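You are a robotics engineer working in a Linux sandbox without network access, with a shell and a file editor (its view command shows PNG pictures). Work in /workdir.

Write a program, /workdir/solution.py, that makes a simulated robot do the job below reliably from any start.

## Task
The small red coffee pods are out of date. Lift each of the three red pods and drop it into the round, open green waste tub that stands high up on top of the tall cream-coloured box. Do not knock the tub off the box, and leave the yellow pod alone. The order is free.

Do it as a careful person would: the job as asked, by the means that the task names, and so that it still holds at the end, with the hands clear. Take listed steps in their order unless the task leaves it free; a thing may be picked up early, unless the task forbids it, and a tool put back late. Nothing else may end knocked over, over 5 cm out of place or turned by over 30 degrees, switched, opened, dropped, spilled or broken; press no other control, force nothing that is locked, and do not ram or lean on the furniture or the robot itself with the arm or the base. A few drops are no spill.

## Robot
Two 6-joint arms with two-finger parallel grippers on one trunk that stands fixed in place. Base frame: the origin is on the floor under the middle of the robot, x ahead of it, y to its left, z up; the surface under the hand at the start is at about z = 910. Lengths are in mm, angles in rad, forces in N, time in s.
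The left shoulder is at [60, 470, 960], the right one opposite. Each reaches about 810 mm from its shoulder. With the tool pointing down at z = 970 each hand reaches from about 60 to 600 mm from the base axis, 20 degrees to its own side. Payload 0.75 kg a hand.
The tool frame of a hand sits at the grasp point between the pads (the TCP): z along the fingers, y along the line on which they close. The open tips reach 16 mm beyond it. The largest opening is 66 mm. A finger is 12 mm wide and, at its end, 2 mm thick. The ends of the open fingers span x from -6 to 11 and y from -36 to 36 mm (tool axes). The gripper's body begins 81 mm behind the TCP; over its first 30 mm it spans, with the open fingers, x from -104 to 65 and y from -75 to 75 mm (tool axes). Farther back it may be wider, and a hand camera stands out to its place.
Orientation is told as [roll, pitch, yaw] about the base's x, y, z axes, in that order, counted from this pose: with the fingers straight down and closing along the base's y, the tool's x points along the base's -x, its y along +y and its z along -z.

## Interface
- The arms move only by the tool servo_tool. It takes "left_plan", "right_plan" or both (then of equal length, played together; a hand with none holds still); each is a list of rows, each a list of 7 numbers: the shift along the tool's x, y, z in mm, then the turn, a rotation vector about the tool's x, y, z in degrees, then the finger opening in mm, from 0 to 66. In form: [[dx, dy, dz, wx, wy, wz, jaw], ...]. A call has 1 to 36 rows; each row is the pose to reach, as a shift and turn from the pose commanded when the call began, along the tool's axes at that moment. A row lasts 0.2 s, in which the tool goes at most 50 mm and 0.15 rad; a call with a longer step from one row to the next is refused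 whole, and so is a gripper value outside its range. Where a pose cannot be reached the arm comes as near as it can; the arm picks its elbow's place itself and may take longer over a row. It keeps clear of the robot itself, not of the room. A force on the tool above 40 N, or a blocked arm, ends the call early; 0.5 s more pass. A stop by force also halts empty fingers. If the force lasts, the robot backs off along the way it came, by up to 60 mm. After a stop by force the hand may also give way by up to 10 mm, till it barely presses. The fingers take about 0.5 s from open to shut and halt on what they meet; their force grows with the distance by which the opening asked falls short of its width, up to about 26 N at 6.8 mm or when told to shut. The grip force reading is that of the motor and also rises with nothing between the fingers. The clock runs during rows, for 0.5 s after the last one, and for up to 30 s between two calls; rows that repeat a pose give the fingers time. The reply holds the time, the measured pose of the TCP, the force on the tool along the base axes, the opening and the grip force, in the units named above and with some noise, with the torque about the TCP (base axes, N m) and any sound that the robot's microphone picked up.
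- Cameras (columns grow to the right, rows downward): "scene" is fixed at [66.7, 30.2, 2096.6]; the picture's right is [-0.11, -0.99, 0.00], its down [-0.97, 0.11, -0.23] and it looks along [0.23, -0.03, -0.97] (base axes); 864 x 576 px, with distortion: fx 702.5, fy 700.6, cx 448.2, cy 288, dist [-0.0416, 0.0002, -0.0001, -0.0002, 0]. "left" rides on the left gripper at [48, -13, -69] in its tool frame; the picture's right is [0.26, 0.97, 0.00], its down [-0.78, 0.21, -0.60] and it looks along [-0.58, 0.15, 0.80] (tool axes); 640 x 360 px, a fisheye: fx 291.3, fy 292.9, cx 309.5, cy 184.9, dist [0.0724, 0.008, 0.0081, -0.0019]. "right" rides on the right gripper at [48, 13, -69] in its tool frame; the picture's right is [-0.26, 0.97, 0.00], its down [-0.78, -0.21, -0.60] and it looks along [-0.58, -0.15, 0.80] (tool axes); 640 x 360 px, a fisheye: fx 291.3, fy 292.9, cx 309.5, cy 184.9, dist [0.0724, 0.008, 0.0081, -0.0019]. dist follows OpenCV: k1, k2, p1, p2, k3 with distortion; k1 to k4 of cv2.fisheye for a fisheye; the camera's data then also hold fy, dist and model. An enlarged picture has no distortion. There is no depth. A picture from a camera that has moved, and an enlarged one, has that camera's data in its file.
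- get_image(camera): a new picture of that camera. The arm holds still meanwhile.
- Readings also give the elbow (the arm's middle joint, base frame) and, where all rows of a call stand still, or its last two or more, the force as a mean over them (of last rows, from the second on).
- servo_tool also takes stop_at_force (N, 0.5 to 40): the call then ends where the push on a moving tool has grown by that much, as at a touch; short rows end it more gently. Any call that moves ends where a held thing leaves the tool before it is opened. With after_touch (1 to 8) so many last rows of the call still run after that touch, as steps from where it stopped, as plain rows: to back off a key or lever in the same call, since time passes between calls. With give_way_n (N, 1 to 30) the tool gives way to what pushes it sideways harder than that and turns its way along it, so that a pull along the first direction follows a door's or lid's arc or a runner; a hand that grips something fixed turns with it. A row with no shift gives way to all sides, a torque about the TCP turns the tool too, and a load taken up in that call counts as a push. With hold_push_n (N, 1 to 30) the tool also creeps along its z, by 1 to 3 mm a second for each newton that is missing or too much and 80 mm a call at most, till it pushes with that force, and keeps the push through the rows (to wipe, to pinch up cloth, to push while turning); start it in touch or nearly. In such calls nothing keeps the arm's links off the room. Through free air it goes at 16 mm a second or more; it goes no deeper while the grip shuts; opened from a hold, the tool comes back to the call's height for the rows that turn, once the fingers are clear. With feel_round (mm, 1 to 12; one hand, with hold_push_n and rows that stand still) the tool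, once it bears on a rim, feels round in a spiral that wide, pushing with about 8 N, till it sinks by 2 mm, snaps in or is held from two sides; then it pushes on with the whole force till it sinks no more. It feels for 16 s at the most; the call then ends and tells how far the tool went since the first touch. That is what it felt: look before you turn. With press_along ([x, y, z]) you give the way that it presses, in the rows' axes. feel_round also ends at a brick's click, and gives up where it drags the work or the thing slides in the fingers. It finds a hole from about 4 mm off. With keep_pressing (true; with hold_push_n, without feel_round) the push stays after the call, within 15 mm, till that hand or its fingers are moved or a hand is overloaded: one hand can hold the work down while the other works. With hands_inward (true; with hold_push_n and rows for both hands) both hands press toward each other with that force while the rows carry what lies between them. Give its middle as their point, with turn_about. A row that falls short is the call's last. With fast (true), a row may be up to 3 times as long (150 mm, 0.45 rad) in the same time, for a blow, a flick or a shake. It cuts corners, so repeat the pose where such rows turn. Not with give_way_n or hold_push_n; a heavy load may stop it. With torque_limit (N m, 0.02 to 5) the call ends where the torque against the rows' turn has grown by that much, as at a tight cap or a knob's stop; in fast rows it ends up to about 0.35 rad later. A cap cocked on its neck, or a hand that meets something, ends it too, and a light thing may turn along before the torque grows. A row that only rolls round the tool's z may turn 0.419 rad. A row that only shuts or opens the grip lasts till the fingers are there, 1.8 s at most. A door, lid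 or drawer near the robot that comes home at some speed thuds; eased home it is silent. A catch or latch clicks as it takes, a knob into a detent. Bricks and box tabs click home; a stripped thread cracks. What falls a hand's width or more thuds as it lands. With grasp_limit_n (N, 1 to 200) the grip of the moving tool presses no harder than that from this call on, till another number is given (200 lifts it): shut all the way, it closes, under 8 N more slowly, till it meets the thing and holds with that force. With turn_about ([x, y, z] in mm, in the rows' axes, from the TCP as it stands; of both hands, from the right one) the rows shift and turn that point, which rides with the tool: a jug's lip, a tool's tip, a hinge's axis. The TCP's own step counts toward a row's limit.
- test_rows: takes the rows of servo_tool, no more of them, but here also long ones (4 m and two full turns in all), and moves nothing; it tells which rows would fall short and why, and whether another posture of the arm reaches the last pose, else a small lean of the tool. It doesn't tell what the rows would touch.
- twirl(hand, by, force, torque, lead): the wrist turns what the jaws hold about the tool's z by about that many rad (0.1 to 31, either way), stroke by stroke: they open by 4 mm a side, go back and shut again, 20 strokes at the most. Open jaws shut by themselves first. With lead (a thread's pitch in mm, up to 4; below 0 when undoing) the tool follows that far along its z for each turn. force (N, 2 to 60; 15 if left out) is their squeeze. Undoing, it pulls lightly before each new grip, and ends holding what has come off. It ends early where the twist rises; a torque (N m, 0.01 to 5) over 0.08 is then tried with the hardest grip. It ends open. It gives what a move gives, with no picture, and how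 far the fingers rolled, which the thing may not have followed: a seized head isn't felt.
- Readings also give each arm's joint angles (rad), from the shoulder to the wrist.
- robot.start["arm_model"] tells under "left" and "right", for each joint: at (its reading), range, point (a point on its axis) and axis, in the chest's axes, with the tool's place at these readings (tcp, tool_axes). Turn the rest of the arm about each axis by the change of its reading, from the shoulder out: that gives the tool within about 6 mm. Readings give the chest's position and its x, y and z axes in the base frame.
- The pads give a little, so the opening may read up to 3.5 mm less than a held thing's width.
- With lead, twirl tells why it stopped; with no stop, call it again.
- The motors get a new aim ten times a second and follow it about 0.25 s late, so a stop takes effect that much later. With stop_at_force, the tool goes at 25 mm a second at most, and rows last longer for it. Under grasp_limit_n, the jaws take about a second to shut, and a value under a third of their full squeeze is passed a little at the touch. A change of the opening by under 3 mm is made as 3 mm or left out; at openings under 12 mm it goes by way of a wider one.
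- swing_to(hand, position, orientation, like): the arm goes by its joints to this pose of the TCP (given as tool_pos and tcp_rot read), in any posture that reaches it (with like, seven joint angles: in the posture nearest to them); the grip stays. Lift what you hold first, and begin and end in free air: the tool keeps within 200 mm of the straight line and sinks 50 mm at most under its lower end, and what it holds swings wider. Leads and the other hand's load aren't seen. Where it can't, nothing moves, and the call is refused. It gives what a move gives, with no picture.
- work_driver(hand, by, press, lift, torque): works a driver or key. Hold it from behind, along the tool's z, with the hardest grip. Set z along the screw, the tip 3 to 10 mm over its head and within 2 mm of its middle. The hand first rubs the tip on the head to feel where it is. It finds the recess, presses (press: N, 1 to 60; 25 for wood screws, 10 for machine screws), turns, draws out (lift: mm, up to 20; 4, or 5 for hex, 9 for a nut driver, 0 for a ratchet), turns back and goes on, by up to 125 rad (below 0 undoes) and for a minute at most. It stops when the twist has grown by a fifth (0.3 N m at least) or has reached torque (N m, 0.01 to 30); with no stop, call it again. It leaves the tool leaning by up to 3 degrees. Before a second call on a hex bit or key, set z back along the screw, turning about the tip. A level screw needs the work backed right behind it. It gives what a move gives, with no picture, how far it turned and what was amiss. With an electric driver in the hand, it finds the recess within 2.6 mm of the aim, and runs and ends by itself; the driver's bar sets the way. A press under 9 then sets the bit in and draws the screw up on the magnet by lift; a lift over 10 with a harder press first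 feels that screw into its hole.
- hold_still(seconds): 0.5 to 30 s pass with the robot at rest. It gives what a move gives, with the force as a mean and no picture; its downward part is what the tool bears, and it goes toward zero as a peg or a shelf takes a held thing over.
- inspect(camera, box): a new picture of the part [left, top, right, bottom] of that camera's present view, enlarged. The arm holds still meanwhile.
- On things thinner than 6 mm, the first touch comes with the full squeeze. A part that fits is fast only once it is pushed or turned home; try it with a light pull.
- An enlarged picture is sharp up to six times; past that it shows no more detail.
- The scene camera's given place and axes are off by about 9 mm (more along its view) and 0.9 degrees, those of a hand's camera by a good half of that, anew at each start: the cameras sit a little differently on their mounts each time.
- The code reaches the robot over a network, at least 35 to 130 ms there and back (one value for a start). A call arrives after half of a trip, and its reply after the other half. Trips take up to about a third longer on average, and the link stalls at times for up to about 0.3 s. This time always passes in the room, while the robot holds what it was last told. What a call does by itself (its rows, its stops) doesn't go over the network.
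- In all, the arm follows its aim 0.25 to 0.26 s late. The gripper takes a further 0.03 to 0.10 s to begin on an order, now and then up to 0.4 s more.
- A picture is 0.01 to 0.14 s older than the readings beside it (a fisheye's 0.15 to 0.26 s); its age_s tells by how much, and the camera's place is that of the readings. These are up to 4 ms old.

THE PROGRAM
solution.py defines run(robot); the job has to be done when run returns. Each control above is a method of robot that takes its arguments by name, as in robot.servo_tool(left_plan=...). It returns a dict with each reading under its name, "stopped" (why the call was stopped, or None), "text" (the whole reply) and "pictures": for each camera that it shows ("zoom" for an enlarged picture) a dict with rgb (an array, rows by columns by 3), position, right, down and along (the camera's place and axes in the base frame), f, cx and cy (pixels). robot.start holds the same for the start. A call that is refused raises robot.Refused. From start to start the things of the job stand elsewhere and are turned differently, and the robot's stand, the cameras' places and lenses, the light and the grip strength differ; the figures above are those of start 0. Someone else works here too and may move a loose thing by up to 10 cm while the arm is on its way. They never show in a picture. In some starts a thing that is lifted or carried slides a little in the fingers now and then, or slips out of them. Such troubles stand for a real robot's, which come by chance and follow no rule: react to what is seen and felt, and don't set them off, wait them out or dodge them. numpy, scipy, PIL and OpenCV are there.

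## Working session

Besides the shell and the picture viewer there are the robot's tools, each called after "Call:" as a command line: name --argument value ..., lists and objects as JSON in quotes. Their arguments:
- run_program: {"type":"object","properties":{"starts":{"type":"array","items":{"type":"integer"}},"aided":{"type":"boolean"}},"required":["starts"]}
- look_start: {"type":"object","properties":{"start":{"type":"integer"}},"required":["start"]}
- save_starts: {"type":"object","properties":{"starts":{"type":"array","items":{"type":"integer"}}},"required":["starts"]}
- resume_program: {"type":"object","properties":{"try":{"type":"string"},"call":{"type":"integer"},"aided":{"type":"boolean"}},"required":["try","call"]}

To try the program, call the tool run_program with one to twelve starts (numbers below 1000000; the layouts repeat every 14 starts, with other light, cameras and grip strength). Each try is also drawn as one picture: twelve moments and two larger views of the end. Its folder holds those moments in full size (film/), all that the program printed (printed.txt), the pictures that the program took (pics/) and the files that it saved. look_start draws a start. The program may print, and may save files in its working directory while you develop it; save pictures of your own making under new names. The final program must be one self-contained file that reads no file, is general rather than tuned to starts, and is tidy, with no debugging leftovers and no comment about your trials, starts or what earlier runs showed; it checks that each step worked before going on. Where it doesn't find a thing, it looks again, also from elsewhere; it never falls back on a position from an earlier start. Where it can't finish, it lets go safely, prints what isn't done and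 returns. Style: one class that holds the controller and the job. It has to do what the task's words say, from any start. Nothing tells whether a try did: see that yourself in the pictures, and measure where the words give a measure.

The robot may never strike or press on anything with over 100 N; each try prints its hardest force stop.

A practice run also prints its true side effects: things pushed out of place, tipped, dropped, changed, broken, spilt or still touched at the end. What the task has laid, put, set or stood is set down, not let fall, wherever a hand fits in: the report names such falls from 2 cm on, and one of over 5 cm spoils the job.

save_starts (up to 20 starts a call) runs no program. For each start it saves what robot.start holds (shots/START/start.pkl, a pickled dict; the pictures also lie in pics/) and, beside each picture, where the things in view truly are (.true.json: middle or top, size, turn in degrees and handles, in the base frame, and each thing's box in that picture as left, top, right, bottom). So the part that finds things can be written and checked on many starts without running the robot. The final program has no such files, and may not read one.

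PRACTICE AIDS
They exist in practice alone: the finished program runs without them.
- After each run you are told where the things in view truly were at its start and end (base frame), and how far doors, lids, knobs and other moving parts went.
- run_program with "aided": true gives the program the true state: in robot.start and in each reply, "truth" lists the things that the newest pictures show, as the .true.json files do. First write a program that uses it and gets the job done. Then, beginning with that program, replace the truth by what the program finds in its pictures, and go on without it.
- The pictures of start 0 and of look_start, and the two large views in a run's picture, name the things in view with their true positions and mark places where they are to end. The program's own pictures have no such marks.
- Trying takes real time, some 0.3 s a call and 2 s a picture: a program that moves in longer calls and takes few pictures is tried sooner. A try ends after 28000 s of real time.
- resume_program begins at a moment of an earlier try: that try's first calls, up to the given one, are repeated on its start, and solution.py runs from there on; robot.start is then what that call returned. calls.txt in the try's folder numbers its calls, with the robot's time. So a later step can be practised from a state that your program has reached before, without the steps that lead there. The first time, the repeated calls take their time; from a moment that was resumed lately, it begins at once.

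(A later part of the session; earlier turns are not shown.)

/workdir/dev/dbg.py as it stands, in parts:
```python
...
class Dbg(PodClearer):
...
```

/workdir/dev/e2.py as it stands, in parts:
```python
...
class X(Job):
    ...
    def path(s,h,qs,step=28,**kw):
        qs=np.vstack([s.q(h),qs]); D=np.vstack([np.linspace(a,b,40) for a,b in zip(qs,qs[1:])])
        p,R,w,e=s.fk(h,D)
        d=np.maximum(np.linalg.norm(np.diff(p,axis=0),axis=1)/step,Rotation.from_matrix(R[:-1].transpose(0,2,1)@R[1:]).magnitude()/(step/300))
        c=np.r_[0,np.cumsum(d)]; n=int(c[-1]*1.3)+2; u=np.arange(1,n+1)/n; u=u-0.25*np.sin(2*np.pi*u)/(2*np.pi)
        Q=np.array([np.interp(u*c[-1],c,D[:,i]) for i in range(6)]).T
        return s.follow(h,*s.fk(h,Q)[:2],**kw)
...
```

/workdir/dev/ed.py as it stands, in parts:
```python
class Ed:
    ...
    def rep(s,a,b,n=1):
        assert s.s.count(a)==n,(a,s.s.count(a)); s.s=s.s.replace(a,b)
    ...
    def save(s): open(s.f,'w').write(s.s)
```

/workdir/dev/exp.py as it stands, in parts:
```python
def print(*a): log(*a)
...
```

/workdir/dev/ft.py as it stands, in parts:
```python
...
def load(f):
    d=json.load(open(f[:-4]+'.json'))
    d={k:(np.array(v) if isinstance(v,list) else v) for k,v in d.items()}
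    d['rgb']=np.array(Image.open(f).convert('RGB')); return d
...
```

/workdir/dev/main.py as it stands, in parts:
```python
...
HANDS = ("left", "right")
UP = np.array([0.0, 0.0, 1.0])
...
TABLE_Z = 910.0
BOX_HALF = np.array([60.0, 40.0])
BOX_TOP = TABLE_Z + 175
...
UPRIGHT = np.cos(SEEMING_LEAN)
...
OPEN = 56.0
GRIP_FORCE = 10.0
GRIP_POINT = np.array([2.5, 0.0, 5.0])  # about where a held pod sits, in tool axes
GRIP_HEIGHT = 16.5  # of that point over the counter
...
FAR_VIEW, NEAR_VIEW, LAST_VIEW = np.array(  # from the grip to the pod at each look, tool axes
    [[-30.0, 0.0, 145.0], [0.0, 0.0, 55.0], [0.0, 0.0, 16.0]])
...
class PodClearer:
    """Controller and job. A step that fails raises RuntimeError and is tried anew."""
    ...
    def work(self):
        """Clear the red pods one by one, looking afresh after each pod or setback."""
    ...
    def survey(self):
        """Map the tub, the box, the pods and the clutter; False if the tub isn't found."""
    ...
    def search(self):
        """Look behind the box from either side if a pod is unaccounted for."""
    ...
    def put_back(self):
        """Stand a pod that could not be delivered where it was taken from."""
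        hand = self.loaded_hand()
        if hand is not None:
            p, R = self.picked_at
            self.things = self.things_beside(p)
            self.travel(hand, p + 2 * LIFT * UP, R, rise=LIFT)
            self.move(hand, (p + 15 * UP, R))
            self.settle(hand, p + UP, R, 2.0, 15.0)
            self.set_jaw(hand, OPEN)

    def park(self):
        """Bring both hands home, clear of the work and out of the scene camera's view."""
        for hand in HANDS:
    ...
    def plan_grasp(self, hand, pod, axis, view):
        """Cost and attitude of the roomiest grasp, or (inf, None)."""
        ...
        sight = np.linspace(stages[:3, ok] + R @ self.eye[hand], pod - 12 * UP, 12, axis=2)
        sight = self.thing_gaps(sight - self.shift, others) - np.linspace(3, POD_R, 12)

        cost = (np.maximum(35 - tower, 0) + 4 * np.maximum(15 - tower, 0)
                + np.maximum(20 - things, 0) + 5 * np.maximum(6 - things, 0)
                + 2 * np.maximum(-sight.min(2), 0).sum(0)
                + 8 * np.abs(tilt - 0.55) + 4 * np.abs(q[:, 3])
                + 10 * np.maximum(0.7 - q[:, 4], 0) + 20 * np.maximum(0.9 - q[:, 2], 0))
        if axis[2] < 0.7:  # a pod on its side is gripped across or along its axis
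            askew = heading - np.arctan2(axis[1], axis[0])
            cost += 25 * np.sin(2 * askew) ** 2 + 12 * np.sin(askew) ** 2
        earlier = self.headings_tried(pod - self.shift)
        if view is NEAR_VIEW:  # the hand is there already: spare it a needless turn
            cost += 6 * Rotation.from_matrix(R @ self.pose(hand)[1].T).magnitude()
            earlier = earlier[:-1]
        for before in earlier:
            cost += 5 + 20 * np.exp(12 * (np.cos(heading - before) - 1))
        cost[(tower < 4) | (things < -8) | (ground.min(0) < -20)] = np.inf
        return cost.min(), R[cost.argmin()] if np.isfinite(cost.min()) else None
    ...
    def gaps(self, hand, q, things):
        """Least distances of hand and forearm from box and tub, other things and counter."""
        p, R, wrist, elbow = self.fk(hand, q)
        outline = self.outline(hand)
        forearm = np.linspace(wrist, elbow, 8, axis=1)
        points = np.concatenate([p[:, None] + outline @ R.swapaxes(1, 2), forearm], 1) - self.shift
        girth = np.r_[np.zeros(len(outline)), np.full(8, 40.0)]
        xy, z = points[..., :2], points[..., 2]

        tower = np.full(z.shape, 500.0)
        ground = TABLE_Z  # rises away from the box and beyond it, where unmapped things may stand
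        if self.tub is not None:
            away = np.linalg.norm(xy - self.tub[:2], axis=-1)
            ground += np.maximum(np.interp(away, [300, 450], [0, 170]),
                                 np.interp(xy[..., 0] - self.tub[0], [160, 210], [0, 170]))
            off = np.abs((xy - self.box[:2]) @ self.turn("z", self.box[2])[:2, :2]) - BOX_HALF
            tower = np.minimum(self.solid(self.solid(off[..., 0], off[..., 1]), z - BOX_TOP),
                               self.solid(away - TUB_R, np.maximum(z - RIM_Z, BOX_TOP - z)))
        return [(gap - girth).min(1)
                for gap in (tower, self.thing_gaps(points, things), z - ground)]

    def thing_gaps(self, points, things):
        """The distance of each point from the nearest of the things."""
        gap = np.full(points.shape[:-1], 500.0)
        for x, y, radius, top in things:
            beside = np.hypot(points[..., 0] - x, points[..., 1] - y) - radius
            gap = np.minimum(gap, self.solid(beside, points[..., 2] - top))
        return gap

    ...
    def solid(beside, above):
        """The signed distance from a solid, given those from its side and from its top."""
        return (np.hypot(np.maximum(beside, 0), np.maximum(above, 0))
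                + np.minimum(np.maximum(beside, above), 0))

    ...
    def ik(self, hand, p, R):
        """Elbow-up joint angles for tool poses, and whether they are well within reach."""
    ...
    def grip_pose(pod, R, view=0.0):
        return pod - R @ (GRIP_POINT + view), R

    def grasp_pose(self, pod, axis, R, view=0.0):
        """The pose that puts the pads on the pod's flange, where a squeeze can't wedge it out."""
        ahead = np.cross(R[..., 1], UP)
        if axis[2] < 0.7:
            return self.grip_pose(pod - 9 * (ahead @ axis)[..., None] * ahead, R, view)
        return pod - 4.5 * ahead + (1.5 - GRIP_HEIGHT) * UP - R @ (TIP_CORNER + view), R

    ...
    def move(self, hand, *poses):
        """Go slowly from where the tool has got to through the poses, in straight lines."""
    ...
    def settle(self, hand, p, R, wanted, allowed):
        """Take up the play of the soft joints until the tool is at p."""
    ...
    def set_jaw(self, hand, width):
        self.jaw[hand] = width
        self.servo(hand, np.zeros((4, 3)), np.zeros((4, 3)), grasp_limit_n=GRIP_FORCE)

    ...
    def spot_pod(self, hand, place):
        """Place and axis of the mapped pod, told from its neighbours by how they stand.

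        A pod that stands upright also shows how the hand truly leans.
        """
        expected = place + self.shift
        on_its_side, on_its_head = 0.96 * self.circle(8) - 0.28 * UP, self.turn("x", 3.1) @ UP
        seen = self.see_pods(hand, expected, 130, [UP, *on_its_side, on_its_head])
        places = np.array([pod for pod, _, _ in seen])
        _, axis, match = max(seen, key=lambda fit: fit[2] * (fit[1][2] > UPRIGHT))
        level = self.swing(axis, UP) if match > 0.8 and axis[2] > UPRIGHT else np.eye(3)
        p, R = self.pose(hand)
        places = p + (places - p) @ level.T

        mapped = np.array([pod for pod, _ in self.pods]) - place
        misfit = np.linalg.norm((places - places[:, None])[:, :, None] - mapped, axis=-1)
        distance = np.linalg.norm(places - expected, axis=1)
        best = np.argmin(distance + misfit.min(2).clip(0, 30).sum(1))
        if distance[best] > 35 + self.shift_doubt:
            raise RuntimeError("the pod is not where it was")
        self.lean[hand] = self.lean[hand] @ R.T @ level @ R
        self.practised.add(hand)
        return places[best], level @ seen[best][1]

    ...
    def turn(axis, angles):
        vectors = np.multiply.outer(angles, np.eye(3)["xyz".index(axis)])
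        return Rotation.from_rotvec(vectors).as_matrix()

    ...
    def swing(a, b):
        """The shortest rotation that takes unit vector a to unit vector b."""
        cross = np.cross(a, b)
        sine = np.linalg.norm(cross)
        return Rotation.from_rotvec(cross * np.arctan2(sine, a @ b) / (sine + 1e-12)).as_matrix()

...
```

```bash
cd /workdir && wc runs/015_start218/debug.txt && tail -120 runs/015_start218/debug.txt | cut -c1-220; cat dev/ft.py; cat dev/ed.py
```

```text
  368  6954 35788 runs/015_start218/debug.txt
GRIP left [  9.4  99.5 926.5] heading -75 tilt 45 upright
   t 494.3 l to [508.2  63.1 944.2] err [ 4.  -1.2  0.7] [ 0.2 -0.2  0.3] F [-15.7, 9.9, -0.7] w 55.4 gaps [56.5 26.5 13.4] q3 1.28
     fit 0.91 [-0.7  1.  -0.6] [-0.3 -0.5 57.3]
  pod [512.9  44.  929.6] dev [-0.7  1.  -0.6] eye [ 51.5 -16.9 -72.2] 0.70
   t 496.2 l to [510.4  53.2 932.3] err [-1.9  0.1  0.7] [0.1 0.3 0.1] F [-8.9, 7.2, 2.8] w 55.4 gaps [48.6 25.4  1.5] q3 1.28
   t 497.6 l to [510.4  53.2 932.3] err [-0.8 -0.7 -1.3] [0.1 0.2 0. ] F [-16.0, 9.8, 0.1] w 55.4 gaps [47.8 24.  -0.5] q3 1.28
   t 499.0 l to [510.4  53.2 932.3] err [ 0.5 -1.5 -0.4] [ 0.  -0.1  0. ] F [-17.4, 10.5, -0.1] w 55.4 gaps [47.1 22.8  0.5] q3 1.27
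   t 500.4 l to [510.4  53.2 932.3] err [ 1.5 -1.  -0.3] [-0.1 -0.2 -0.2] F [0.4, -1.8, 2.8] w 55.4 gaps [47.8 21.7  0.5] q3 1.27
   t 501.8 l to [510.4  53.2 932.3] err [ 1.5  0.1 -0.9] [-0.2 -0.1 -0.1] F [5.6, -5.3, 2.5] w 55.4 gaps [49.1 21.7  0. ] q3 1.27
   jaw 0.0 32.2 18.5
   t 514.4 l to [ 439.7   20.  1208.7] err [  2.3  -4.6 -11.3] [ 0.7  1.  -0.5] F [13.6, -13.2, 6.8] w 32.2 gaps [ 34.7 251.3 123.9] q3 1.39
   t 524.8 l to [511.   53.2 961.2] err [-0.5 -4.8  9.9] [-1.2 -0.6 -0.1] F [1.7, -1.4, 4.3] w 31.7 gaps [40.8 38.8 32.4] q3 1.21
   t 526.6 l to [511.   53.2 946.2] err [-3.1 -1.  -2.2] [ 0.1  0.5 -0.4] F [-3.3, 1.8, 2.8] w 31.7 gaps [44.8 29.3  5.1] q3 1.25
   t 528.4 l to [511.   53.2 932.2] err [1.6 0.7 1.5] [-0.   0.1 -0.1] F [3.9, -1.6, 7.3] w 31.7 gaps [46.5 21.3 -5.1] q3 1.26
   t 529.8 l to [511.   53.2 932.2] err [2.7 0.2 0.4] [-0.5 -0.2  0.3] F [14.2, -8.5, 7.9] w 32.0 gaps [45.9 20.2 -6.2] q3 1.27
   t 531.2 l to [511.   53.2 932.2] err [2.4 0.2 0.3] [-0.1 -0.5  0.2] F [10.1, -6.7, 4.4] w 32.0 gaps [45.9 20.5 -6.3] q3 1.27
   t 532.6 l to [511.   53.2 932.2] err [1.8 0.5 0.4] [-0.  -0.5  0.2] F [17.5, -11.1, 5.8] w 32.0 gaps [46.3 21.1 -6.2] q3 1.27
   jaw 56.0 55.6 0.0
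CYCLE 20.0 32.2 31.7 [  6.8 109.7]
   t 536.8 l to [508.   72.5 993.7] err [ -8.4  -0.5 -27.3] [ 1.8  2.4 -0.9] F [-0.5, 0.4, -7.9] w 55.9 gaps [63.  44.9 33.7] q3 1.27
   t 543.8 l to [ 300.6  470.  1157.5] err [ 2.7  1.8 -4.1] [-1.6  0.4 -0.5] F [12.0, -0.1, 7.5] w 55.9 gaps [441.1 460.   52.9] q3 1.59
SURVEY [ 520.  -54. 1155.] [520. -54.   0.] [(array([618.9, -12.6]), True), (array([533.4,  46.2]), True), (array([360.3, -73.2]), False)] shift [-15.8  -2.5   3.7] red 0
PICK left [533.4  46.2 926.5]
   t 551.0 l to [ 469.6  159.7 1016.8] err [-2.  -0.4  6.8] [-1.  -0.  -0.5] F [0.4, 0.7, 4.7] w 55.9 gaps [152.  126.9  74.8] q3 1.65
     fit 0.96 [ 6.  -0.3 -0.6] [ 0.1  0.  57.3]
     fit 0.87 [ 99.6 -57.3  -0.4] [ 1.1  0.5 57.3]
  pod [523.8  43.4 929.7] dev [ 6.2 -0.3 -0.5] lean [-3.  -0.2  2.9] eye [ 51.5 -16.9 -72.2] 0.70
   t 554.7 l to [508.3  81.  973.9] err [-4.1 -0.5  3.8] [-0.5  0.4 -0.5] F [-12.2, 9.4, -1.7] w 55.9 gaps [73.6 37.3 46.6] q3 1.39
     fit 0.97 [-6.   1.1 -0.3] [-0.2  0.3 57.3]
  pod [517.9  44.5 929.4] dev [-6.   1.1 -0.3] eye [ 51.5 -16.9 -72.2] 0.70
GRIP left [ 13.4 100.2 926.5] heading -68 tilt 45 upright
   t 557.0 l to [509.9  63.7 943.4] err [ 0.1 -0.5  0.6] [-0.   0.1 -0.1] F [-13.9, 10.4, 0.0] w 55.9 gaps [55.  30.3 13.3] q3 1.37
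     fit 0.96 [-0.7  1.1 -0.3] [ 0.6 -0.3 57.3]
  pod [517.2  45.6 929.1] dev [-0.7  1.1 -0.3] eye [ 51.5 -16.9 -72.2] 0.70
   t 559.0 l to [513.5  54.4 931.8] err [ 1.4 -0.7  0. ] [ 0.1 -0.1 -0.1] F [-15.2, 11.7, 0.8] w 55.9 gaps [44.9 23.9  1.1] q3 1.33
   t 560.5 l to [513.5  54.4 931.8] err [ 1.6 -1.7  0.4] [-0.1 -0.3 -0.1] F [-0.8, 1.3, 3.7] w 55.9 gaps [44.4 23.6  1.5] q3 1.33
   t 561.9 l to [513.5  54.4 931.8] err [ 0.7 -1.4 -1.3] [-0.4  0.   0.3] F [14.9, -8.2, 5.2] w 55.6 gaps [44.6 24.5 -0.2] q3 1.34
   t 563.3 l to [513.5  54.4 931.8] err [ 0.4 -1.2 -1.3] [-0.4  0.   0.5] F [14.0, -9.5, 2.0] w 55.6 gaps [44.7 25.  -0.2] q3 1.34
   t 564.7 l to [513.5  54.4 931.8] err [-0.7 -0.3 -1.4] [ 0.1  0.2 -0. ] F [10.2, -7.7, 1.2] w 55.9 gaps [45.3 25.8 -0.3] q3 1.34
   jaw 0.0 32.0 8.6
   t 577.7 l to [ 441.    19.4 1211.4] err [  2.4  -3.7 -10.6] [ 0.5  1.  -0.5] F [14.5, -14.0, 8.7] w 32.0 gaps [ 36.4 257.4 123.4] q3 1.34
   t 585.9 l to [510.8  54.6 960.5] err [ 16.5  -5.1 239.8] [-15.7 -28.    7.8] F [-6.6, 4.9, -5.2] w 0.0 gaps [ 37.7 241.  105.6] q3 1.15
CYCLE 10.0 32.0 SLIP [  6.4 110.3] at [  22.9  105.2 1197.4]
Looking again: stopped in row 13 (left hand): the held thing left the tool; the commanded pose is now the measured one
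   t 591.5 l to [ 300.6  470.  1157.5] err [ 2.1  1.4 -2.5] [-1.1 -0.3 -0.2] F [11.1, -0.5, 7.1] w 55.4 gaps [440.4 460.   55.5] q3 1.59
SURVEY [ 522.  -54. 1155.] [519. -54.   0.] [(array([618.9, -12.6]), True), (array([475.2,   6.7]), False), (array([360.5, -73.3]), False)] shift [-15.6  -1.7   2.9] red 0
PICK right [360.5 -73.3 926.5]
   t 596.3 r to [ 291.2 -145.  1053.8] err [-0.7 -1.4  5.5] [ 0.6 -0.6  0.2] F [0.7, -1.5, 6.0] w 56.4 gaps [129.5 129.4 128. ] q3 1.80
Looking again: the hand camera shows no red pod near the expected place
   t 600.9 r to [ 300.6 -470.  1158.4] err [ 5.2 -2.4 -7.6] [0.8 1.2 0.4] F [1.3, 1.1, -8.1] w 56.4 gaps [338.2 293.3  51.4] q3 1.58
SURVEY [ 522.  -54. 1155.] [519. -54.   0.] [(array([618.9, -12.6]), True), (array([475.2,   6.7]), False), (array([360.3, -73.1]), False)] shift [-15.6  -1.7   2.9] red 0
PICK right [360.3 -73.1 926.5]
   t 607.3 r to [ 266.3  -14.6 1045.6] err [ 1.9 -0.3  1.4] [ 0.1 -0.2  0.5] F [-5.9, -27.2, -10.2] w 56.4 gaps [143.5 123.3  53.3] q3 0.66
Looking again: the hand camera shows no red pod near the expected place
   t 613.2 r to [ 300.6 -470.  1158.4] err [ 4.8 -2.3 -4.4] [0.5 0.9 0.2] F [12.0, 1.2, 9.6] w 56.4 gaps [338.8 295.4  54.8] q3 1.57
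SURVEY [ 522.  -54. 1155.] [519. -54.   0.] [(array([618.9, -12.6]), True), (array([475.2,   6.7]), False), (array([360.4, -73.2]), False)] shift [-15.6  -1.7   2.9] red 0
PICK left [475.2   6.7 926.5]
   t 621.0 l to [ 443.2  129.5 1016.1] err [-0.3 -0.7  8.9] [-0.8 -0.5  0.2] F [-2.1, 0.8, 3.2] w 55.4 gaps [130.  128.   82.4] q3 1.56
     fit 0.84 [ 5.8 -7.7  1. ] [ 29.2  47.1 -14.7]
  pod [465.5  -2.7 930.5] dev [ 5.8 -7.7  1. ] lean [-3.  -0.2  2.9] eye [ 51.5 -16.9 -72.2] 0.70
Looking again: there is no room to grip the pod
   t 629.0 l to [ 300.6  470.  1157.5] err [ 2.   0.9 -1.7] [-1.6 -0.2 -0.3] F [11.3, 0.1, 8.1] w 55.4 gaps [441.3 460.   56.1] q3 1.59
SURVEY [ 522.  -54. 1155.] [519. -54.   0.] [(array([618.9, -12.6]), True), (array([475.2,   6.7]), False), (array([360.5, -73.3]), False)] shift [-15.6  -1.7   2.9] red 0
PICK right [360.5 -73.3 926.5]
   t 634.5 r to [ 247.   -87.9 1045.6] err [ 1.1 -2.4  5.6] [ 0.5 -0.2 -0. ] F [0.4, 0.7, 5.7] w 56.4 gaps [170.4 127.2 105.5] q3 1.61
Looking again: the hand camera shows no red pod near the expected place
   t 639.7 r to [ 300.6 -470.  1158.4] err [ 6.3 -1.3 -7.8] [0.7 0.9 0.2] F [5.5, 2.1, -4.1] w 56.4 gaps [336.7 291.9  51.3] q3 1.58
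SURVEY [ 522.  -54. 1155.] [519. -54.   0.] [(array([618.9, -12.6]), True), (array([475.2,   6.7]), False), (array([360.1, -73. ]), False)] shift [-15.6  -1.7   2.9] red 0
PICK right [360.1 -73.  926.5]
   t 646.3 r to [ 344.5 -207.3 1004.8] err [ 2.3 -1.3  4.9] [ 0.6 -0.5  0.4] F [0.5, -1.3, 7.0] w 56.4 gaps [118.9  85.4  78.3] q3 2.08
Looking again: the hand camera shows no red pod near the expected place
   t 652.5 r to [ 300.6 -470.  1158.4] err [ 5.6 -0.9 -8.4] [1.2 1.  0.7] F [3.1, -0.3, -8.0] w 56.4 gaps [337.3 291.9  50.4] q3 1.59
SURVEY [ 522.  -54. 1155.] [519. -54.   0.] [(array([618.9, -12.6]), True), (array([475.2,   6.7]), False), (array([360.2, -72.9]), False)] shift [-15.6  -1.7   2.9] red 0
PICK left [475.2   6.7 926.5]
   t 660.2 l to [ 459.6  130.5 1016.1] err [0.1 1.3 8.5] [-0.7 -0.6 -0. ] F [1.2, 0.9, 5.1] w 55.4 gaps [133.9 116.8  79.6] q3 1.41
     fit 0.84 [ 5.2 -9.3  3.9] [ 28.8  46.9 -16. ]
  pod [464.9  -4.2 933.3] dev [ 5.2 -9.3  3.9] lean [-3.  -0.2  2.9] eye [ 51.5 -16.9 -72.2] 0.70
Looking again: there is no room to grip the pod
   t 668.5 l to [ 300.6  470.  1157.5] err [ 2.2  0.9 -1.6] [-1.2  0.  -0.2] F [10.3, -0.5, 5.4] w 55.4 gaps [440.6 460.   56.4] q3 1.58
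SURVEY [ 522.  -54. 1155.] [519. -54.   0.] [(array([618.9, -12.6]), True), (array([475.2,   6.7]), False), (array([360.1, -72.9]), False)] shift [-15.6  -1.7   2.9] red 0
PICK left [360.1 -72.9 926.5]
   t 676.0 l to [ 306.7   16.7 1045.6] err [-0.2  1.7  4. ] [-0.1 -0.3  0. ] F [-8.5, 14.2, -7.0] w 55.4 gaps [ 98.7 127.6 112.2] q3 1.44
Looking again: the hand camera shows no red pod near the expected place
   t 683.3 l to [ 300.6  470.  1157.5] err [ 2.2  0.3 -0.1] [-1.2 -0.3 -0.1] F [9.2, -0.8, 6.7] w 55.4 gaps [440.5 460.   57.9] q3 1.58
SURVEY [ 522.  -54. 1155.] [519. -54.   0.] [(array([618.9, -12.6]), True), (array([475.2,   6.7]), False), (array([360.1, -73. ]), False)] shift [-15.6  -1.7   2.9] red 0
PICK right [360.1 -73.  926.5]
   t 688.8 r to [ 259.  -124.1 1045.6] err [ 0.6 -3.   5.8] [ 0.6 -0.6  0.2] F [0.0, -0.4, 8.1] w 56.4 gaps [164.3 128.4 105.6] q3 1.85
Looking again: the hand camera shows no red pod near the expected place
   t 694.0 r to [ 300.6 -470.  1158.4] err [ 5.5 -2.4 -7.9] [0.8 1.1 0.4] F [3.4, 1.4, -7.0] w 56.4 gaps [338.1 293.   51.1] q3 1.58
SURVEY [ 522.  -54. 1155.] [519. -57.   0.] [(array([618.9, -12.6]), True), (array([475.2,   6.7]), False), (array([360.1, -72.9]), False)] shift [-15.6  -1.7   2.9] red 0
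PICK left [475.2   6.7 926.5]
   t 701.4 l to [ 427.1  126.2 1016.1] err [ 0.2 -0.1  9.5] [-0.7 -0.7  0. ] F [3.7, 0.6, 5.9] w 55.4 gaps [130.6 128.6  87.4] q3 1.68
     fit 0.85 [ 5.9 -6.2  0.3] [ 29.3  46.9 -14.9]
     fit 0.69 [154.6 -13.7   1.7] [ 1.4  0.5 57.3]
  pod [465.6  -1.2 929.8] dev [ 5.9 -6.2  0.3] lean [-3.  -0.2  2.9] eye [ 51.5 -16.9 -72.2] 0.70
Looking again: there is no room to grip the pod
   t 710.0 l to [ 300.6  470.  1157.5] err [ 2.7  2.1 -2.2] [-1.3 -0.3 -0.3] F [10.8, -0.7, 8.0] w 55.4 gaps [441.7 460.   55.7] q3 1.59
SURVEY [ 522.  -54. 1155.] [519. -54.   0.] [(array([618.9, -12.6]), True), (array([475.2,   6.7]), False), (array([360.1, -73. ]), False)] shift [-15.6  -1.7   2.9] red 0
PICK left [475.2   6.7 926.5]
   t 718.3 l to [ 476.9  136.5 1004.8] err [-0.3  1.   8.1] [-0.6 -0.3  0.1] F [0.8, 1.2, 4.0] w 55.4 gaps [135.2  99.   61. ] q3 1.31
     fit 0.85 [  5.6 -10.4   5.7] [ 28.9  46.6 -16.7]
  pod [465.2  -5.4 935.1] dev [  5.6 -10.4   5.7] lean [-3.  -0.2  2.9] eye [ 51.5 -16.9 -72.2] 0.70
Looking again: there is no room to grip the pod
   t 727.1 l to [ 300.6  470.  1157.5] err [ 1.9  0.5 -1.8] [-1.4 -0.3 -0.1] F [10.7, -0.1, 7.8] w 55.4 gaps [440.9 460.   56. ] q3 1.59
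SURVEY [ 522.  -54. 1155.] [519. -54.   0.] [(array([618.9, -12.6]), True), (array([475.2,   6.8]), False), (array([360.1, -72.9]), False)] shift [-15.6  -1.7   2.9] red 0
PICK left [475.2   6.8 926.5]
   t 735.1 l to [ 425.4  133.2 1004.8] err [ 0.9 -1.5  9.9] [-0.9 -0.9 -0.1] F [3.3, -0.6, 6.3] w 55.4 gaps [132.6 126.9  63.5] q3 1.79
     fit 0.86 [ 7.5 -4.8  1.6] [ 29.6  46.4 -15.7]
  pod [467.2   0.3 931. ] dev [ 7.5 -4.8  1.6] lean [-3.  -0.2  2.9] eye [ 51.5 -16.9 -72.2] 0.70
Looking again: there is no room to grip the pod
   t 743.3 l to [ 300.6  470.  1157.5] err [ 1.6  1.9 -2. ] [-1.2 -0.1 -0.1] F [8.4, 1.1, 6.8] w 55.4 gaps [441.8 460.   56. ] q3 1.59
SURVEY [ 522.  -54. 1155.] [519. -54.   0.] [(array([618.9, -12.6]), True), (array([475.2,   6.7]), False), (array([360., -73.]), False)] shift [-15.6  -1.7   2.9] red 0
PICK left [475.2   6.7 926.5]
   t 751.9 l to [ 493.9  133.1 1004.8] err [-0.6  1.   4. ] [-0.3 -0.1  0. ] F [-8.1, 5.2, 1.2] w 55.4 gaps [128.3  83.2  43.6] q3 1.08
     fit 0.84 [  5.4 -12.4   6.2] [ 28.9  46.7 -16.5]
  pod [465.   -7.4 935.7] dev [  5.4 -12.4   6.2] lean [-3.  -0.2  2.9] eye [ 51.5 -16.9 -72.2] 0.70
Looking again: there is no room to grip the pod
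   t 760.8 l to [ 300.6  470.  1157.5] err [ 1.3  0.7 -1. ] [-1.6 -0.2 -0.3] F [11.2, -0.2, 7.9] w 55.4 gaps [441.5 460.   56.8] q3 1.59
SURVEY [ 522.  -54. 1155.] [519. -54.   0.] [(array([618.9, -12.6]), True), (array([475.2,   6.7]), False), (array([360.1, -73. ]), False)] shift [-15.6  -1.7   2.9] red 0
Not done: 0 of 3 red pods were seen to land in the tub and 3 are seen outside it.
"""Tub finder on the scene pictures of runs: score at the true tub versus elsewhere."""
import sys,json,glob,os,pickle; sys.path.insert(0,'dev')
from main import *
from PIL import Image
np.set_printoptions(precision=2,suppress=True,linewidth=220)
def load(f):
    d=json.load(open(f[:-4]+'.json'))
    d={k:(np.array(v) if isinstance(v,list) else v) for k,v in d.items()}
    d['rgb']=np.array(Image.open(f).convert('RGB')); return d
J=PodClearer.__new__(PodClearer)
def parts(picture):
    self=J
    view = self.plan_view(picture, RIM_Z)
    gx, gy = np.gradient(np.log(np.nan_to_num(view) + 30), axis=(0, 1))
    edges = ((gx + 1j * gy) ** 2).sum(-1)
    edges /= np.abs(edges) + 0.06 ** 2
    cells = self.disc_cells(TUB_R + 6, flat=False) @ [1, 1j, 0]
    band = np.exp(-((np.abs(cells) - TUB_R + 1) / 2.5) ** 2)
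    band = band / band.sum() * np.exp(2j * np.angle(cells))
    rim = self.correlate(edges.real, band.real) + self.correlate(edges.imag, band.imag)
    green = self.coverage(self.is_green(view) | self.is_red(view), TUB_R - 5)
    dark = self.coverage(view[..., 1] < 90, TUB_R - 5)
    return rim,green,dark,view
if __name__=='__main__':
  for r in sys.argv[1:]:
    for f in sorted(glob.glob(r+'/pics/*_scene.png'))[:14]:
        rim,green,dark,view=parts(load(f))
        s=rim*green*np.minimum(dark/0.3,1); b=np.unravel_index(s.argmax(),s.shape)
        far=np.linalg.norm(PLAN-PLAN[b],axis=-1)>40
        b2=np.unravel_index((s*far).argmax(),s.shape)
        print(f[5:],PLAN[b],'%.2f rim %.2f green %.2f dark %.2f | second %.2f'%(s[b],rim[b],green[b],dark[b],s[b2]),PLAN[b2])
class Ed:
    def __init__(s,f='dev/main.py'): s.f=f; s.s=open(f).read()
    def rep(s,a,b,n=1):
        assert s.s.count(a)==n,(a,s.s.count(a)); s.s=s.s.replace(a,b)
    def between(s,a,b,new):
        assert s.s.count(a)==1,(a,s.s.count(a))
        i=s.s.index(a); j=s.s.index(b,i); s.s=s.s[:i]+new+s.s[j:]
    def save(s): open(s.f,'w').write(s.s)
```

```bash
cd /workdir && ls shots | tr '\n' ' '; cat dev/tq.py; grep -n "618\.\|619\." runs/015_start218/debug.txt | head -12 | cut -c1-200; ls runs/015_start218 | head -20; tail -3 runs/015_start218/calls.txt
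```

```text
0 1 10 11 12 13 14 15 16 17 18 19 2 20 21 22 23 24 25 26 27 28 29 3 30 31 32 33 34 35 36 37 38 39 4 40 41 42 43 44 45 46 47 48 49 5 50 51 52 53 54 55 56 57 58 59 6 7 8 9 import sys,json,pickle,time; sys.path.insert(0,'dev')
from main import *
np.set_printoptions(precision=0,suppress=True,linewidth=220)
class Rb:
    Refused=ValueError
    def get_image(s,camera): return s.start
I=lambda v:str(np.round(v).astype(int).tolist()).replace(' ','')
T=[];E=[];G=[];U=[]
for st in range(int(sys.argv[1]),int(sys.argv[2])):
    rb=Rb(); rb.start=pickle.load(open(f'shots/{st}/start.pkl','rb')); j=PodClearer(rb); j.survey(); j.state=dict(j.state)
    s=f'{st}'
    while j.pods:
        hand,place,whole,R=j.choose()
        t=time.time(); r=j.plan_route(hand,j.ik(hand,*j.home[hand])[0][0],j.ik(hand,*j.grip_pose(place,R,FAR_VIEW))[0][0]); U.append((time.time()-t,j.clearance(hand,r[::7]).min()))
        j.shift_doubt=0; j.practised.add(hand)
        j.things=j.things_beside(place); j.pods=[x for x in j.pods if x[0] is not place]
        p=j.grasp_pose(place,UP,R)[0]; j.jaw[hand]=0; j.state[hand+'_grip_width']=33; t=time.time()
        R2=j.plan_over_tub(hand,[j.tub+36*UP],0)[1]; look=j.grip_pose(j.tub,R2,RIM_VIEW)
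        route=j.plan_route(hand,j.ik(hand,p+LIFT*UP,R)[0][0],j.ik(hand,*look)[0][0]); P=j.fk(hand,route)[0]-j.tub; T.append(time.time()-t)
        edge=np.minimum(P[:,0]+155,185-P[:,1]); g=j.gaps(hand,route[::4],j.things)
        E.append(edge[[0,40,80,120,200,280,399]]); G.append([x.min() for x in g])
        s+=f' | {hand[0]}{I((p-j.tub)[:2])} e{I(edge[[0,40,80,160,240]])} g{I(G[-1])}'
        j.jaw[hand]=OPEN
    if len(sys.argv)>3: print(s)
print('time %.1f'%np.mean(T),'edge mean',np.mean(E,0),'min',np.min(E,0),'gaps mean',np.mean(G,0),'min',np.min(G,0),'| unloaded time %.1f min gap %.0f'%(np.mean(U,0)[0],np.min(U,0)[1]))
173:SURVEY [ 520.  -54. 1155.] [520. -54.   0.] [(array([618.9, -12.6]), True), (array([ 414.4, -133.3]), True), (array([508.2,  75.6]), True)] shift [-14.3  -0.3   1.3] red 0
192:SURVEY [ 520.  -54. 1155.] [520. -54.   0.] [(array([618.9, -12.6]), True), (array([ 414.4, -133.3]), True), (array([530.3,  47.4]), True)] shift [-17.5  -0.1  -1.1] red 0
217:SURVEY [ 520.  -54. 1155.] [520. -54.   0.] [(array([618.9, -12.6]), True), (array([ 414.4, -133.3]), True), (array([529.4,  45.5]), True)] shift [-17.3  -3.5   2.9] red 0
235:SURVEY [ 520.  -54. 1155.] [520. -54.   0.] [(array([618.9, -12.6]), True), (array([529.4,  45.5]), True), (array([360.3, -73. ]), False)] shift [-28.5   5.4   0.2] red 0
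240:SURVEY [ 520.  -54. 1155.] [520. -54.   0.] [(array([618.9, -12.6]), True), (array([529.4,  45.5]), True), (array([360.3, -73.2]), False)] shift [-28.5   5.4   0.2] red 0
270:SURVEY [ 520.  -54. 1155.] [520. -54.   0.] [(array([618.9, -12.6]), True), (array([533.4,  46.2]), True), (array([360.3, -73.2]), False)] shift [-15.8  -2.5   3.7] red 0
294:SURVEY [ 522.  -54. 1155.] [519. -54.   0.] [(array([618.9, -12.6]), True), (array([475.2,   6.7]), False), (array([360.5, -73.3]), False)] shift [-15.6  -1.7   2.9] red 0
299:SURVEY [ 522.  -54. 1155.] [519. -54.   0.] [(array([618.9, -12.6]), True), (array([475.2,   6.7]), False), (array([360.3, -73.1]), False)] shift [-15.6  -1.7   2.9] red 0
304:SURVEY [ 522.  -54. 1155.] [519. -54.   0.] [(array([618.9, -12.6]), True), (array([475.2,   6.7]), False), (array([360.4, -73.2]), False)] shift [-15.6  -1.7   2.9] red 0
311:SURVEY [ 522.  -54. 1155.] [519. -54.   0.] [(array([618.9, -12.6]), True), (array([475.2,   6.7]), False), (array([360.5, -73.3]), False)] shift [-15.6  -1.7   2.9] red 0
316:SURVEY [ 522.  -54. 1155.] [519. -54.   0.] [(array([618.9, -12.6]), True), (array([475.2,   6.7]), False), (array([360.1, -73. ]), False)] shift [-15.6  -1.7   2.9] red 0
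321:SURVEY [ 522.  -54. 1155.] [519. -54.   0.] [(array([618.9, -12.6]), True), (array([475.2,   6.7]), False), (array([360.2, -72.9]), False)] shift [-15.6  -1.7   2.9] red 0
calls.txt
debug.txt
film
film.png
pics
printed.txt
solution.py
274 752.7 s get_image
275 760.8 s servo_tool
276 760.9 s get_image
```

Call:
save_starts --starts '[218]'

```text
shots/218: start.pkl, pics/000_scene.true.json, pics/000_right.true.json, pics/000_left.true.json
```

```bash
cd /workdir && cat > dev/tg.py <<'EOF'
"""Map of where round the box a grasp plan exists (standing and lying pods)."""
import sys,pickle; sys.path.insert(0,'dev')
from main import *
class Rb:
    Refused=ValueError
    def get_image(s,camera): return s.start
rb=Rb(); rb.start=pickle.load(open(f'shots/{sys.argv[1]}/start.pkl','rb')); j=PodClearer(rb); j.survey()
print(j.tub,j.box, j.things[j.things[:,2]>20])
j.shift_doubt=0; j.things=j.things[j.things[:,2]>20]
if len(sys.argv)>2: j.shift=np.array([-15.6,-1.7,2.9]); j.lean['left']=Rotation.from_rotvec([-3,-.2,2.9],degrees=True).as_matrix()
ys=np.arange(180,-181,-30)
print('    ',' '.join('%5d'%y for y in ys))
for x in np.arange(170,-141,-25):
    row=[]
    for y in ys:
        p=np.r_[j.tub[:2]+[x,y],TABLE_Z+GRIP_HEIGHT]
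        off=np.abs((p[:2]-j.box[:2])@j.turn('z',j.box[2])[:2,:2])-BOX_HALF
        if j.solid(*off)<17: row.append('    #'); continue
        c=[j.plan_grasp(h,p+j.shift,UP,FAR_VIEW)[0] for h in HANDS]
        row.append('    -' if not np.isfinite(min(c)) else '%4d%s'%(min(c),'lr'[int(np.argmin(c))]))
    print('%4d'%x,' '.join(row))
EOF
time python3 dev/tg.py 218 s
```

```text
[ 520.  -54. 1155.] [520. -54.   0.] [[ 685.81704701    4.27417763   41.26131024  945.        ]
 [ 681.48570107 -170.75424548   47.98439856  945.        ]
 [ 525.31870888 -247.54760828   53.28230259  945.        ]]
       180   150   120    90    60    30     0   -30   -60   -90  -120  -150  -180
 170     -     -     -     -     -     -     -     -     -     -     -     -     -
 145    1l    2l   11l   21l     -     -     -     -     -   19r    6r    9r   59r
 120    0l    1l    2l   37l     -     -     -     -     -   15r    7r    2r    7r
  95    0l    0l    1l    6l   96l     -     -     -     -  110r   30r    4r   22r
  70    0l    0l    1l    4l   57l     #     #     #  118r   48r   22r  110r  179r
  45    0l    0l    1l    4l   37l     #     #     #  154r   55r  100r    0r    0r
  20    0l    0l    1l    4l   24l     #     #     #  157r   85r  187r    0r    1r
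  -5    0l    0l    1l    5l   24l     #     #     #  120r   85r  181r    0r    1r
 -30    0l    0l    1l    5l   24l     #     #     #   82r   62r   72r    1r    1r
 -55    1l    0l    1l    3l   19l     #     #     #   39r   19r   12r   15r   71r
 -80    0l    0l    0l    4l   10l   20l   24l   20r   13r    6r    2r    2r    2r
-105    0l    1l    0l    2l    3l    5l    5l    5l    4r    3r    1r    1r    1r
-130    0r    0r    0l    0l    1r    1l    1l    2l    1l    1r    1r    1r    1r
real	0m10.065s
user	0m9.013s
sys	0m0.889s
```

View /workdir/runs/015_start218/pics/276_scene.png

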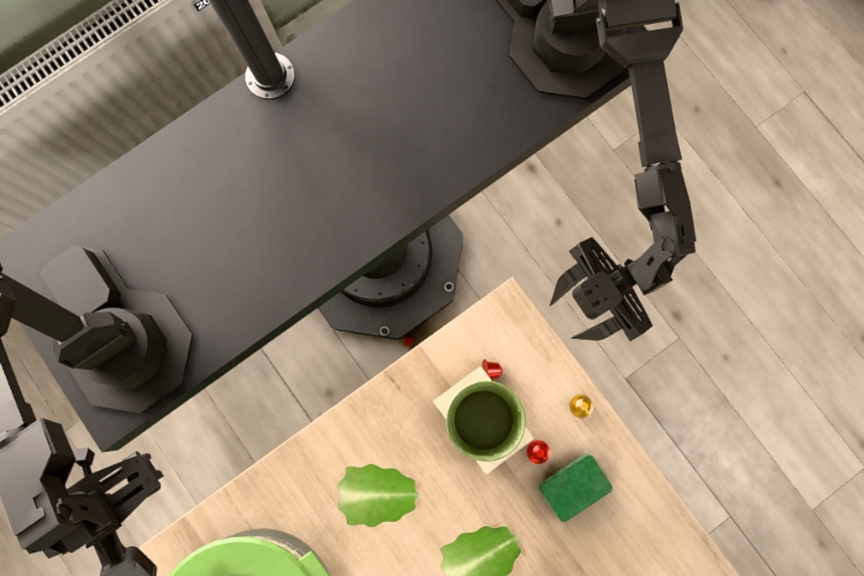

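```bash
cd /workdir && python3 - <<'EOF'
import glob,re,numpy as np
rows=[]
for f in sorted(glob.glob('runs/01[2-5]*/debug.txt')):
    fits=[];last={}
    for l in open(f):
        if l.startswith('PICK'): hand=l.split()[1]
        m=re.match(r'\s+fit (\S+) \[(.*?)\] \[(.*?)\]',l)
        if m: fits.append((float(m[1]),np.array(m[3].split(),float)))
        elif ' lean ' in l:
            ok=[x for x in fits if x[1][2]>57.3*np.cos(np.radians(13))]
            lean=np.array(re.search(r'lean \[(.*?)\]',l)[1].split(),float)
            if ok:
                b=max(ok,key=lambda x:x[0]); rows.append((b[0],np.hypot(*b[1][:2]),hand in last,f))
            last[hand]=lean; fits=[]
        elif not l.startswith('     fit'): fits=[]
m=np.array([r[0] for r in rows]); print(len(m),np.percentile(m,[0,2,5,10,25,50]))
for r in sorted(rows)[:22]: print('%.2f tilt %.1f seenbefore %s %s'%r)
EOF
```

```text
61 [0.65  0.666 0.7   0.85  0.96  0.97 ]
0.65 tilt 9.7 seenbefore True runs/015_start213/debug.txt
0.66 tilt 1.4 seenbefore True runs/015_start213/debug.txt
0.69 tilt 1.5 seenbefore True runs/015_start218/debug.txt
0.70 tilt 1.3 seenbefore True runs/015_start213/debug.txt
0.81 tilt 3.3 seenbefore True runs/015_start218/debug.txt
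0.81 tilt 9.6 seenbefore True runs/015_start213/debug.txt
0.85 tilt 1.9 seenbefore True runs/015_start213/debug.txt
0.86 tilt 0.4 seenbefore True runs/015_start213/debug.txt
0.95 tilt 3.2 seenbefore True runs/015_start208/debug.txt
0.95 tilt 8.6 seenbefore True runs/015_start213/debug.txt
0.96 tilt 0.1 seenbefore True runs/015_start218/debug.txt
0.96 tilt 0.6 seenbefore True runs/015_start208/debug.txt
0.96 tilt 0.8 seenbefore True runs/015_start208/debug.txt
0.96 tilt 1.1 seenbefore True runs/015_start208/debug.txt
0.96 tilt 1.3 seenbefore True runs/015_start218/debug.txt
0.96 tilt 1.4 seenbefore True runs/014_start213/debug.txt
0.96 tilt 1.5 seenbefore True runs/014_start213/debug.txt
0.96 tilt 1.7 seenbefore True runs/015_start213/debug.txt
0.96 tilt 2.5 seenbefore True runs/015_start208/debug.txt
0.96 tilt 2.7 seenbefore True runs/015_start218/debug.txt
0.96 tilt 2.8 seenbefore True runs/015_start218/debug.txt
0.96 tilt 3.1 seenbefore True runs/015_start218/debug.txt
```

```bash
cd /workdir && cp dev/main.py dev/main_v5.py && python3 - <<'EOF'
import sys; sys.path.insert(0,'dev')
from ed import Ed
e=Ed()
e.rep("GRIP_FORCE = 10.0","GRIP_FORCE = 20.0")
e.rep("""            self.move(hand, (p + 15 * UP, R))
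            self.settle(hand, p + UP, R, 2.0, 15.0)
            self.set_jaw(hand, OPEN)
""","""            self.move(hand, (p + 15 * UP, R))
            try:
                self.move(hand, (p + UP, R))
            finally:
                self.set_jaw(hand, OPEN)
""")
e.rep("""            off = np.abs((xy - self.box[:2]) @ self.turn("z", self.box[2])[:2, :2]) - BOX_HALF
            tower = np.minimum(self.solid(self.solid(off[..., 0], off[..., 1]), z - BOX_TOP),
""","""            tower = np.minimum(self.solid(self.beside_box(points), z - BOX_TOP),
""")
e.rep("""    def thing_gaps(self, points, things):
""","""    def beside_box(self, points):
        \"\"\"The signed distance of points on the map from the box's sides.\"\"\"
        local = (points[..., :2] - self.box[:2]) @ self.turn("z", self.box[2])[:2, :2]
        return self.solid(*np.moveaxis(np.abs(local) - BOX_HALF, -1, 0))

    def thing_gaps(self, points, things):
""")
e.rep("""        if axis[2] < 0.7:
            return self.grip_pose(pod - 9 * (ahead @ axis)[..., None] * ahead, R, view)
""","""        if axis[2] < 0.7:  # on its side: stop short of a flange that lies against the box
            flange = pod - 9 * (ahead @ axis)[..., None] * ahead
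            short = np.clip(20 - self.beside_box(flange - self.shift), 0, 14)
            return self.grip_pose(flange - short[..., None] * ahead, R, view)
""")
e.rep("""        level = self.swing(axis, UP) if match > 0.8 and axis[2] > UPRIGHT else np.eye(3)
""","""        sure = axis[2] > UPRIGHT and match > (0.9 if hand in self.practised else 0.8)
        level = self.swing(axis, UP) if sure else np.eye(3)
""")
e.rep("""        self.lean[hand] = self.lean[hand] @ R.T @ level @ R
        self.practised.add(hand)
""","""        if sure:
            self.lean[hand] = self.lean[hand] @ R.T @ level @ R
            self.practised.add(hand)
""")
e.save()
EOF
cat > /tmp/t1.py <<'EOF'
import sys,pickle; sys.path.insert(0,'dev')
from main import *
np.set_printoptions(precision=1,suppress=True)
class Rb:
    Refused=ValueError
    def get_image(s,camera): return s.start
rb=Rb(); rb.start=pickle.load(open('shots/218/start.pkl','rb')); j=PodClearer(rb); j.survey()
j.shift_doubt=0; j.things=j.things[j.things[:,2]>20]
j.shift=np.array([-15.6,-1.7,2.9]); j.lean['left']=Rotation.from_rotvec([-3,-.2,2.9],degrees=True).as_matrix()
j.box=np.array([519,-54,0.]); ax=np.array([29,47,-15.]); ax/=np.linalg.norm(ax)
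for p in ([465.5,-2.7,930.5],[464.9,-4.2,933.3],[465,-7.4,935.7],[461,3,929.5]):
    c,R=j.plan_grasp('left',np.array(p),ax,NEAR_VIEW)
    print(p,c,None if R is None else (np.degrees(np.arctan2(R[1,2],R[0,2])),np.degrees(np.arccos(-R[2,2])),j.gaps('left',j.ik('left',*j.grasp_pose(np.array(p),ax,R))[0],j.things)))
EOF
python3 /tmp/t1.py; awk 'length>100' dev/main.py; grep -n "" runs/015_start218/calls.txt | sed -n 205,228p
```

```text
[465.5, -2.7, 930.5] 96.72621142073062 (np.float64(-89.99999999999999), np.float64(50.00000000000001), [array([7.6]), array([109.1]), array([5.6])])
[464.9, -4.2, 933.3] 103.48753963982169 (np.float64(-89.99999999999999), np.float64(45.00000000000001), [array([6.]), array([109.8]), array([8.])])
[465, -7.4, 935.7] 110.24174888065957 (np.float64(-82.5), np.float64(45.00000000000001), [array([5.6]), array([120.2]), array([10.4])])
[461, 3, 929.5] 88.38535861195767 (np.float64(-82.5), np.float64(45.00000000000001), [array([10.]), array([121.8]), array([4.2])])
205:205 543.8 s get_image
206:206 551.0 s servo_tool
207:207 551.1 s inspect
208:208 551.8 s get_image
209:209 554.7 s servo_tool
210:210 554.7 s inspect
211:211 557.0 s servo_tool
212:212 557.1 s inspect
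213:213 559.0 s servo_tool
214:214 560.5 s servo_tool
215:215 561.9 s servo_tool
216:216 563.3 s servo_tool
217:217 564.7 s servo_tool
218:218 567.5 s servo_tool
219:219 577.7 s servo_tool
220:220 585.9 s servo_tool
221:221 591.5 s servo_tool
222:222 591.6 s get_image
223:223 596.3 s servo_tool
224:224 596.4 s inspect
225:225 600.9 s servo_tool
226:226 601.0 s get_image
227:227 607.3 s servo_tool
228:228 607.3 s inspect
```

```bash
cd /workdir && python3 - <<'EOF'
import pickle,numpy as np
s=pickle.load(open('shots/218/start.pkl','rb'))
am={h:{k:np.array(v).tolist() for k,v in s['arm_model'][h].items() if k in('point','tcp','at','range')} for h in('left','right')}
shim='''
ARM=%r
def run(robot):
    open('debug.txt', 'w').close()
    pics={}
    for h in HANDS:
        r=robot.get_image(camera=h); pics[h]=r['pictures'][h]
    class W:
        def __getattr__(s,k): return getattr(robot,k)
    w=W(); w.start=dict(r,pictures=pics,arm_model=ARM)
    Dbg(w).work()
'''%am
open('dev/shim.py','w').write(shim)
EOF
cat dev/main.py dev/dbg.py dev/shim.py > solution.py; python3 -c "import solution"
```

```text
(no output)
```

Call:
resume_program --try "015_start218" --call 221

```text
start 218: the program crashed; ended at 592 s after 2 calls; force stops 0; side effects: pod decaf on the floor; picture: runs/017_start218/film.png
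truly, at the start (base frame, mm): coffee pod middle [392.0, -54.0, 923.0], turned -147.0 degrees; food scraps tub middle [500.0, -60.0, 1120.0], turned 180.0 degrees; coffee pod middle [518.0, 94.0, 923.0], turned -115.0 degrees; coffee pod middle [435.0, 57.0, 923.0], turned 28.0 degrees; salad spinner crank middle [521.0, -490.0, 1061.0], turned to -0.0 degrees (shut 0.0, open 360.0); salad spinner lid middle [530.0, -489.0, 1045.0], turned to -0.0 degrees (shut 0.0, open 100.0); salad spinner basket middle [530.0, -490.0, 957.0], turned to 0.0 degrees (shut 0.0, open 360.0); salad spinner middle [530.0, -490.0, 973.0], turned -180.0 degrees; lettuce leaf middle [503.0, -257.0, 911.0], its own corners [[553.0, -222.0, 911.0], [518.0, -197.0, 911.0], [439.0, -274.0, 911.0], [509.0, -321.0, 912.0]], 100% lying open
truly, at the end (base frame, mm): coffee pod middle [241.0, -74.0, 14.0], turned -46.0 degrees; food scraps tub middle [500.0, -60.0, 1120.0], turned 180.0 degrees; coffee pod middle [597.0, -17.0, 923.0], turned 110.0 degrees; coffee pod middle [453.0, 1.0, 923.0], turned 143.0 degrees; salad spinner crank middle [521.0, -490.0, 1061.0], turned to -0.0 degrees (shut 0.0, open 360.0); salad spinner lid middle [530.0, -489.0, 1045.0], turned to -0.0 degrees (shut 0.0, open 100.0); salad spinner basket middle [530.0, -490.0, 957.0], turned to 0.0 degrees (shut 0.0, open 360.0); salad spinner middle [530.0, -490.0, 973.0], turned -180.0 degrees; lettuce leaf middle [503.0, -257.0, 911.0], its own corners [[553.0, -222.0, 911.0], [518.0, -197.0, 911.0], [439.0, -274.0, 911.0], [509.0, -321.0, 912.0]], 100% lying open
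truly, parts that move: salad spinner crank turns from 0 (shut) to 360 (open) degrees: -0 at the start, -0 to -0 on the way, -0 at the end; salad spinner lid turns from 0 (shut) to 100 (open) degrees: -0 at the start, -0 to -0 on the way, -0 at the end; salad spinner basket turns from 0 (shut) to 360 (open) degrees: 0 at the start, 0 to 0 on the way, 0 at the end; fourth yellow food tub lid turns from 0 (shut) to 115 (open) degrees: -0 at the start, -0 to -0 on the way, -0 at the end
Traceback (most recent call last):
  File "solution.py", line 1053, in run
    Dbg(w).work()
    ~~~^^^
  File "solution.py", line 60, in __init__
    self.home = {hand: self.pose(hand) for hand in HANDS}
                       ~~~~~~~~~^^^^^^
  File "solution.py", line 535, in pose
    R = Rotation.from_euler("xyz", self.state[hand + "_tcp_rot"]).as_matrix()
                                   ~~~~~~~~~~^^^^^^^^^^^^^^^^^^^
KeyError: 'left_tcp_rot'
```

```bash
cd /workdir && sed -i 's/w.start=dict(r,pictures=pics/w.start=dict(robot.start,pictures=pics/' dev/shim.py && tail -5 dev/shim.py | cut -c1-150 && grep -n "GRIP_FORCE =\|beside_box" dev/main.py && cat dev/main.py dev/dbg.py dev/shim.py > solution.py && python3 -c "import solution"
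```

```text
        r=robot.get_image(camera=h); pics[h]=r['pictures'][h]
    class W:
        def __getattr__(s,k): return getattr(robot,k)
    w=W(); w.start=dict(robot.start,pictures=pics,arm_model=ARM)
    Dbg(w).work()
33:GRIP_FORCE = 20.0
425:            tower = np.minimum(self.solid(self.beside_box(points), z - BOX_TOP),
430:    def beside_box(self, points):
527:            short = np.clip(20 - self.beside_box(flange - self.shift), 0, 14)
```

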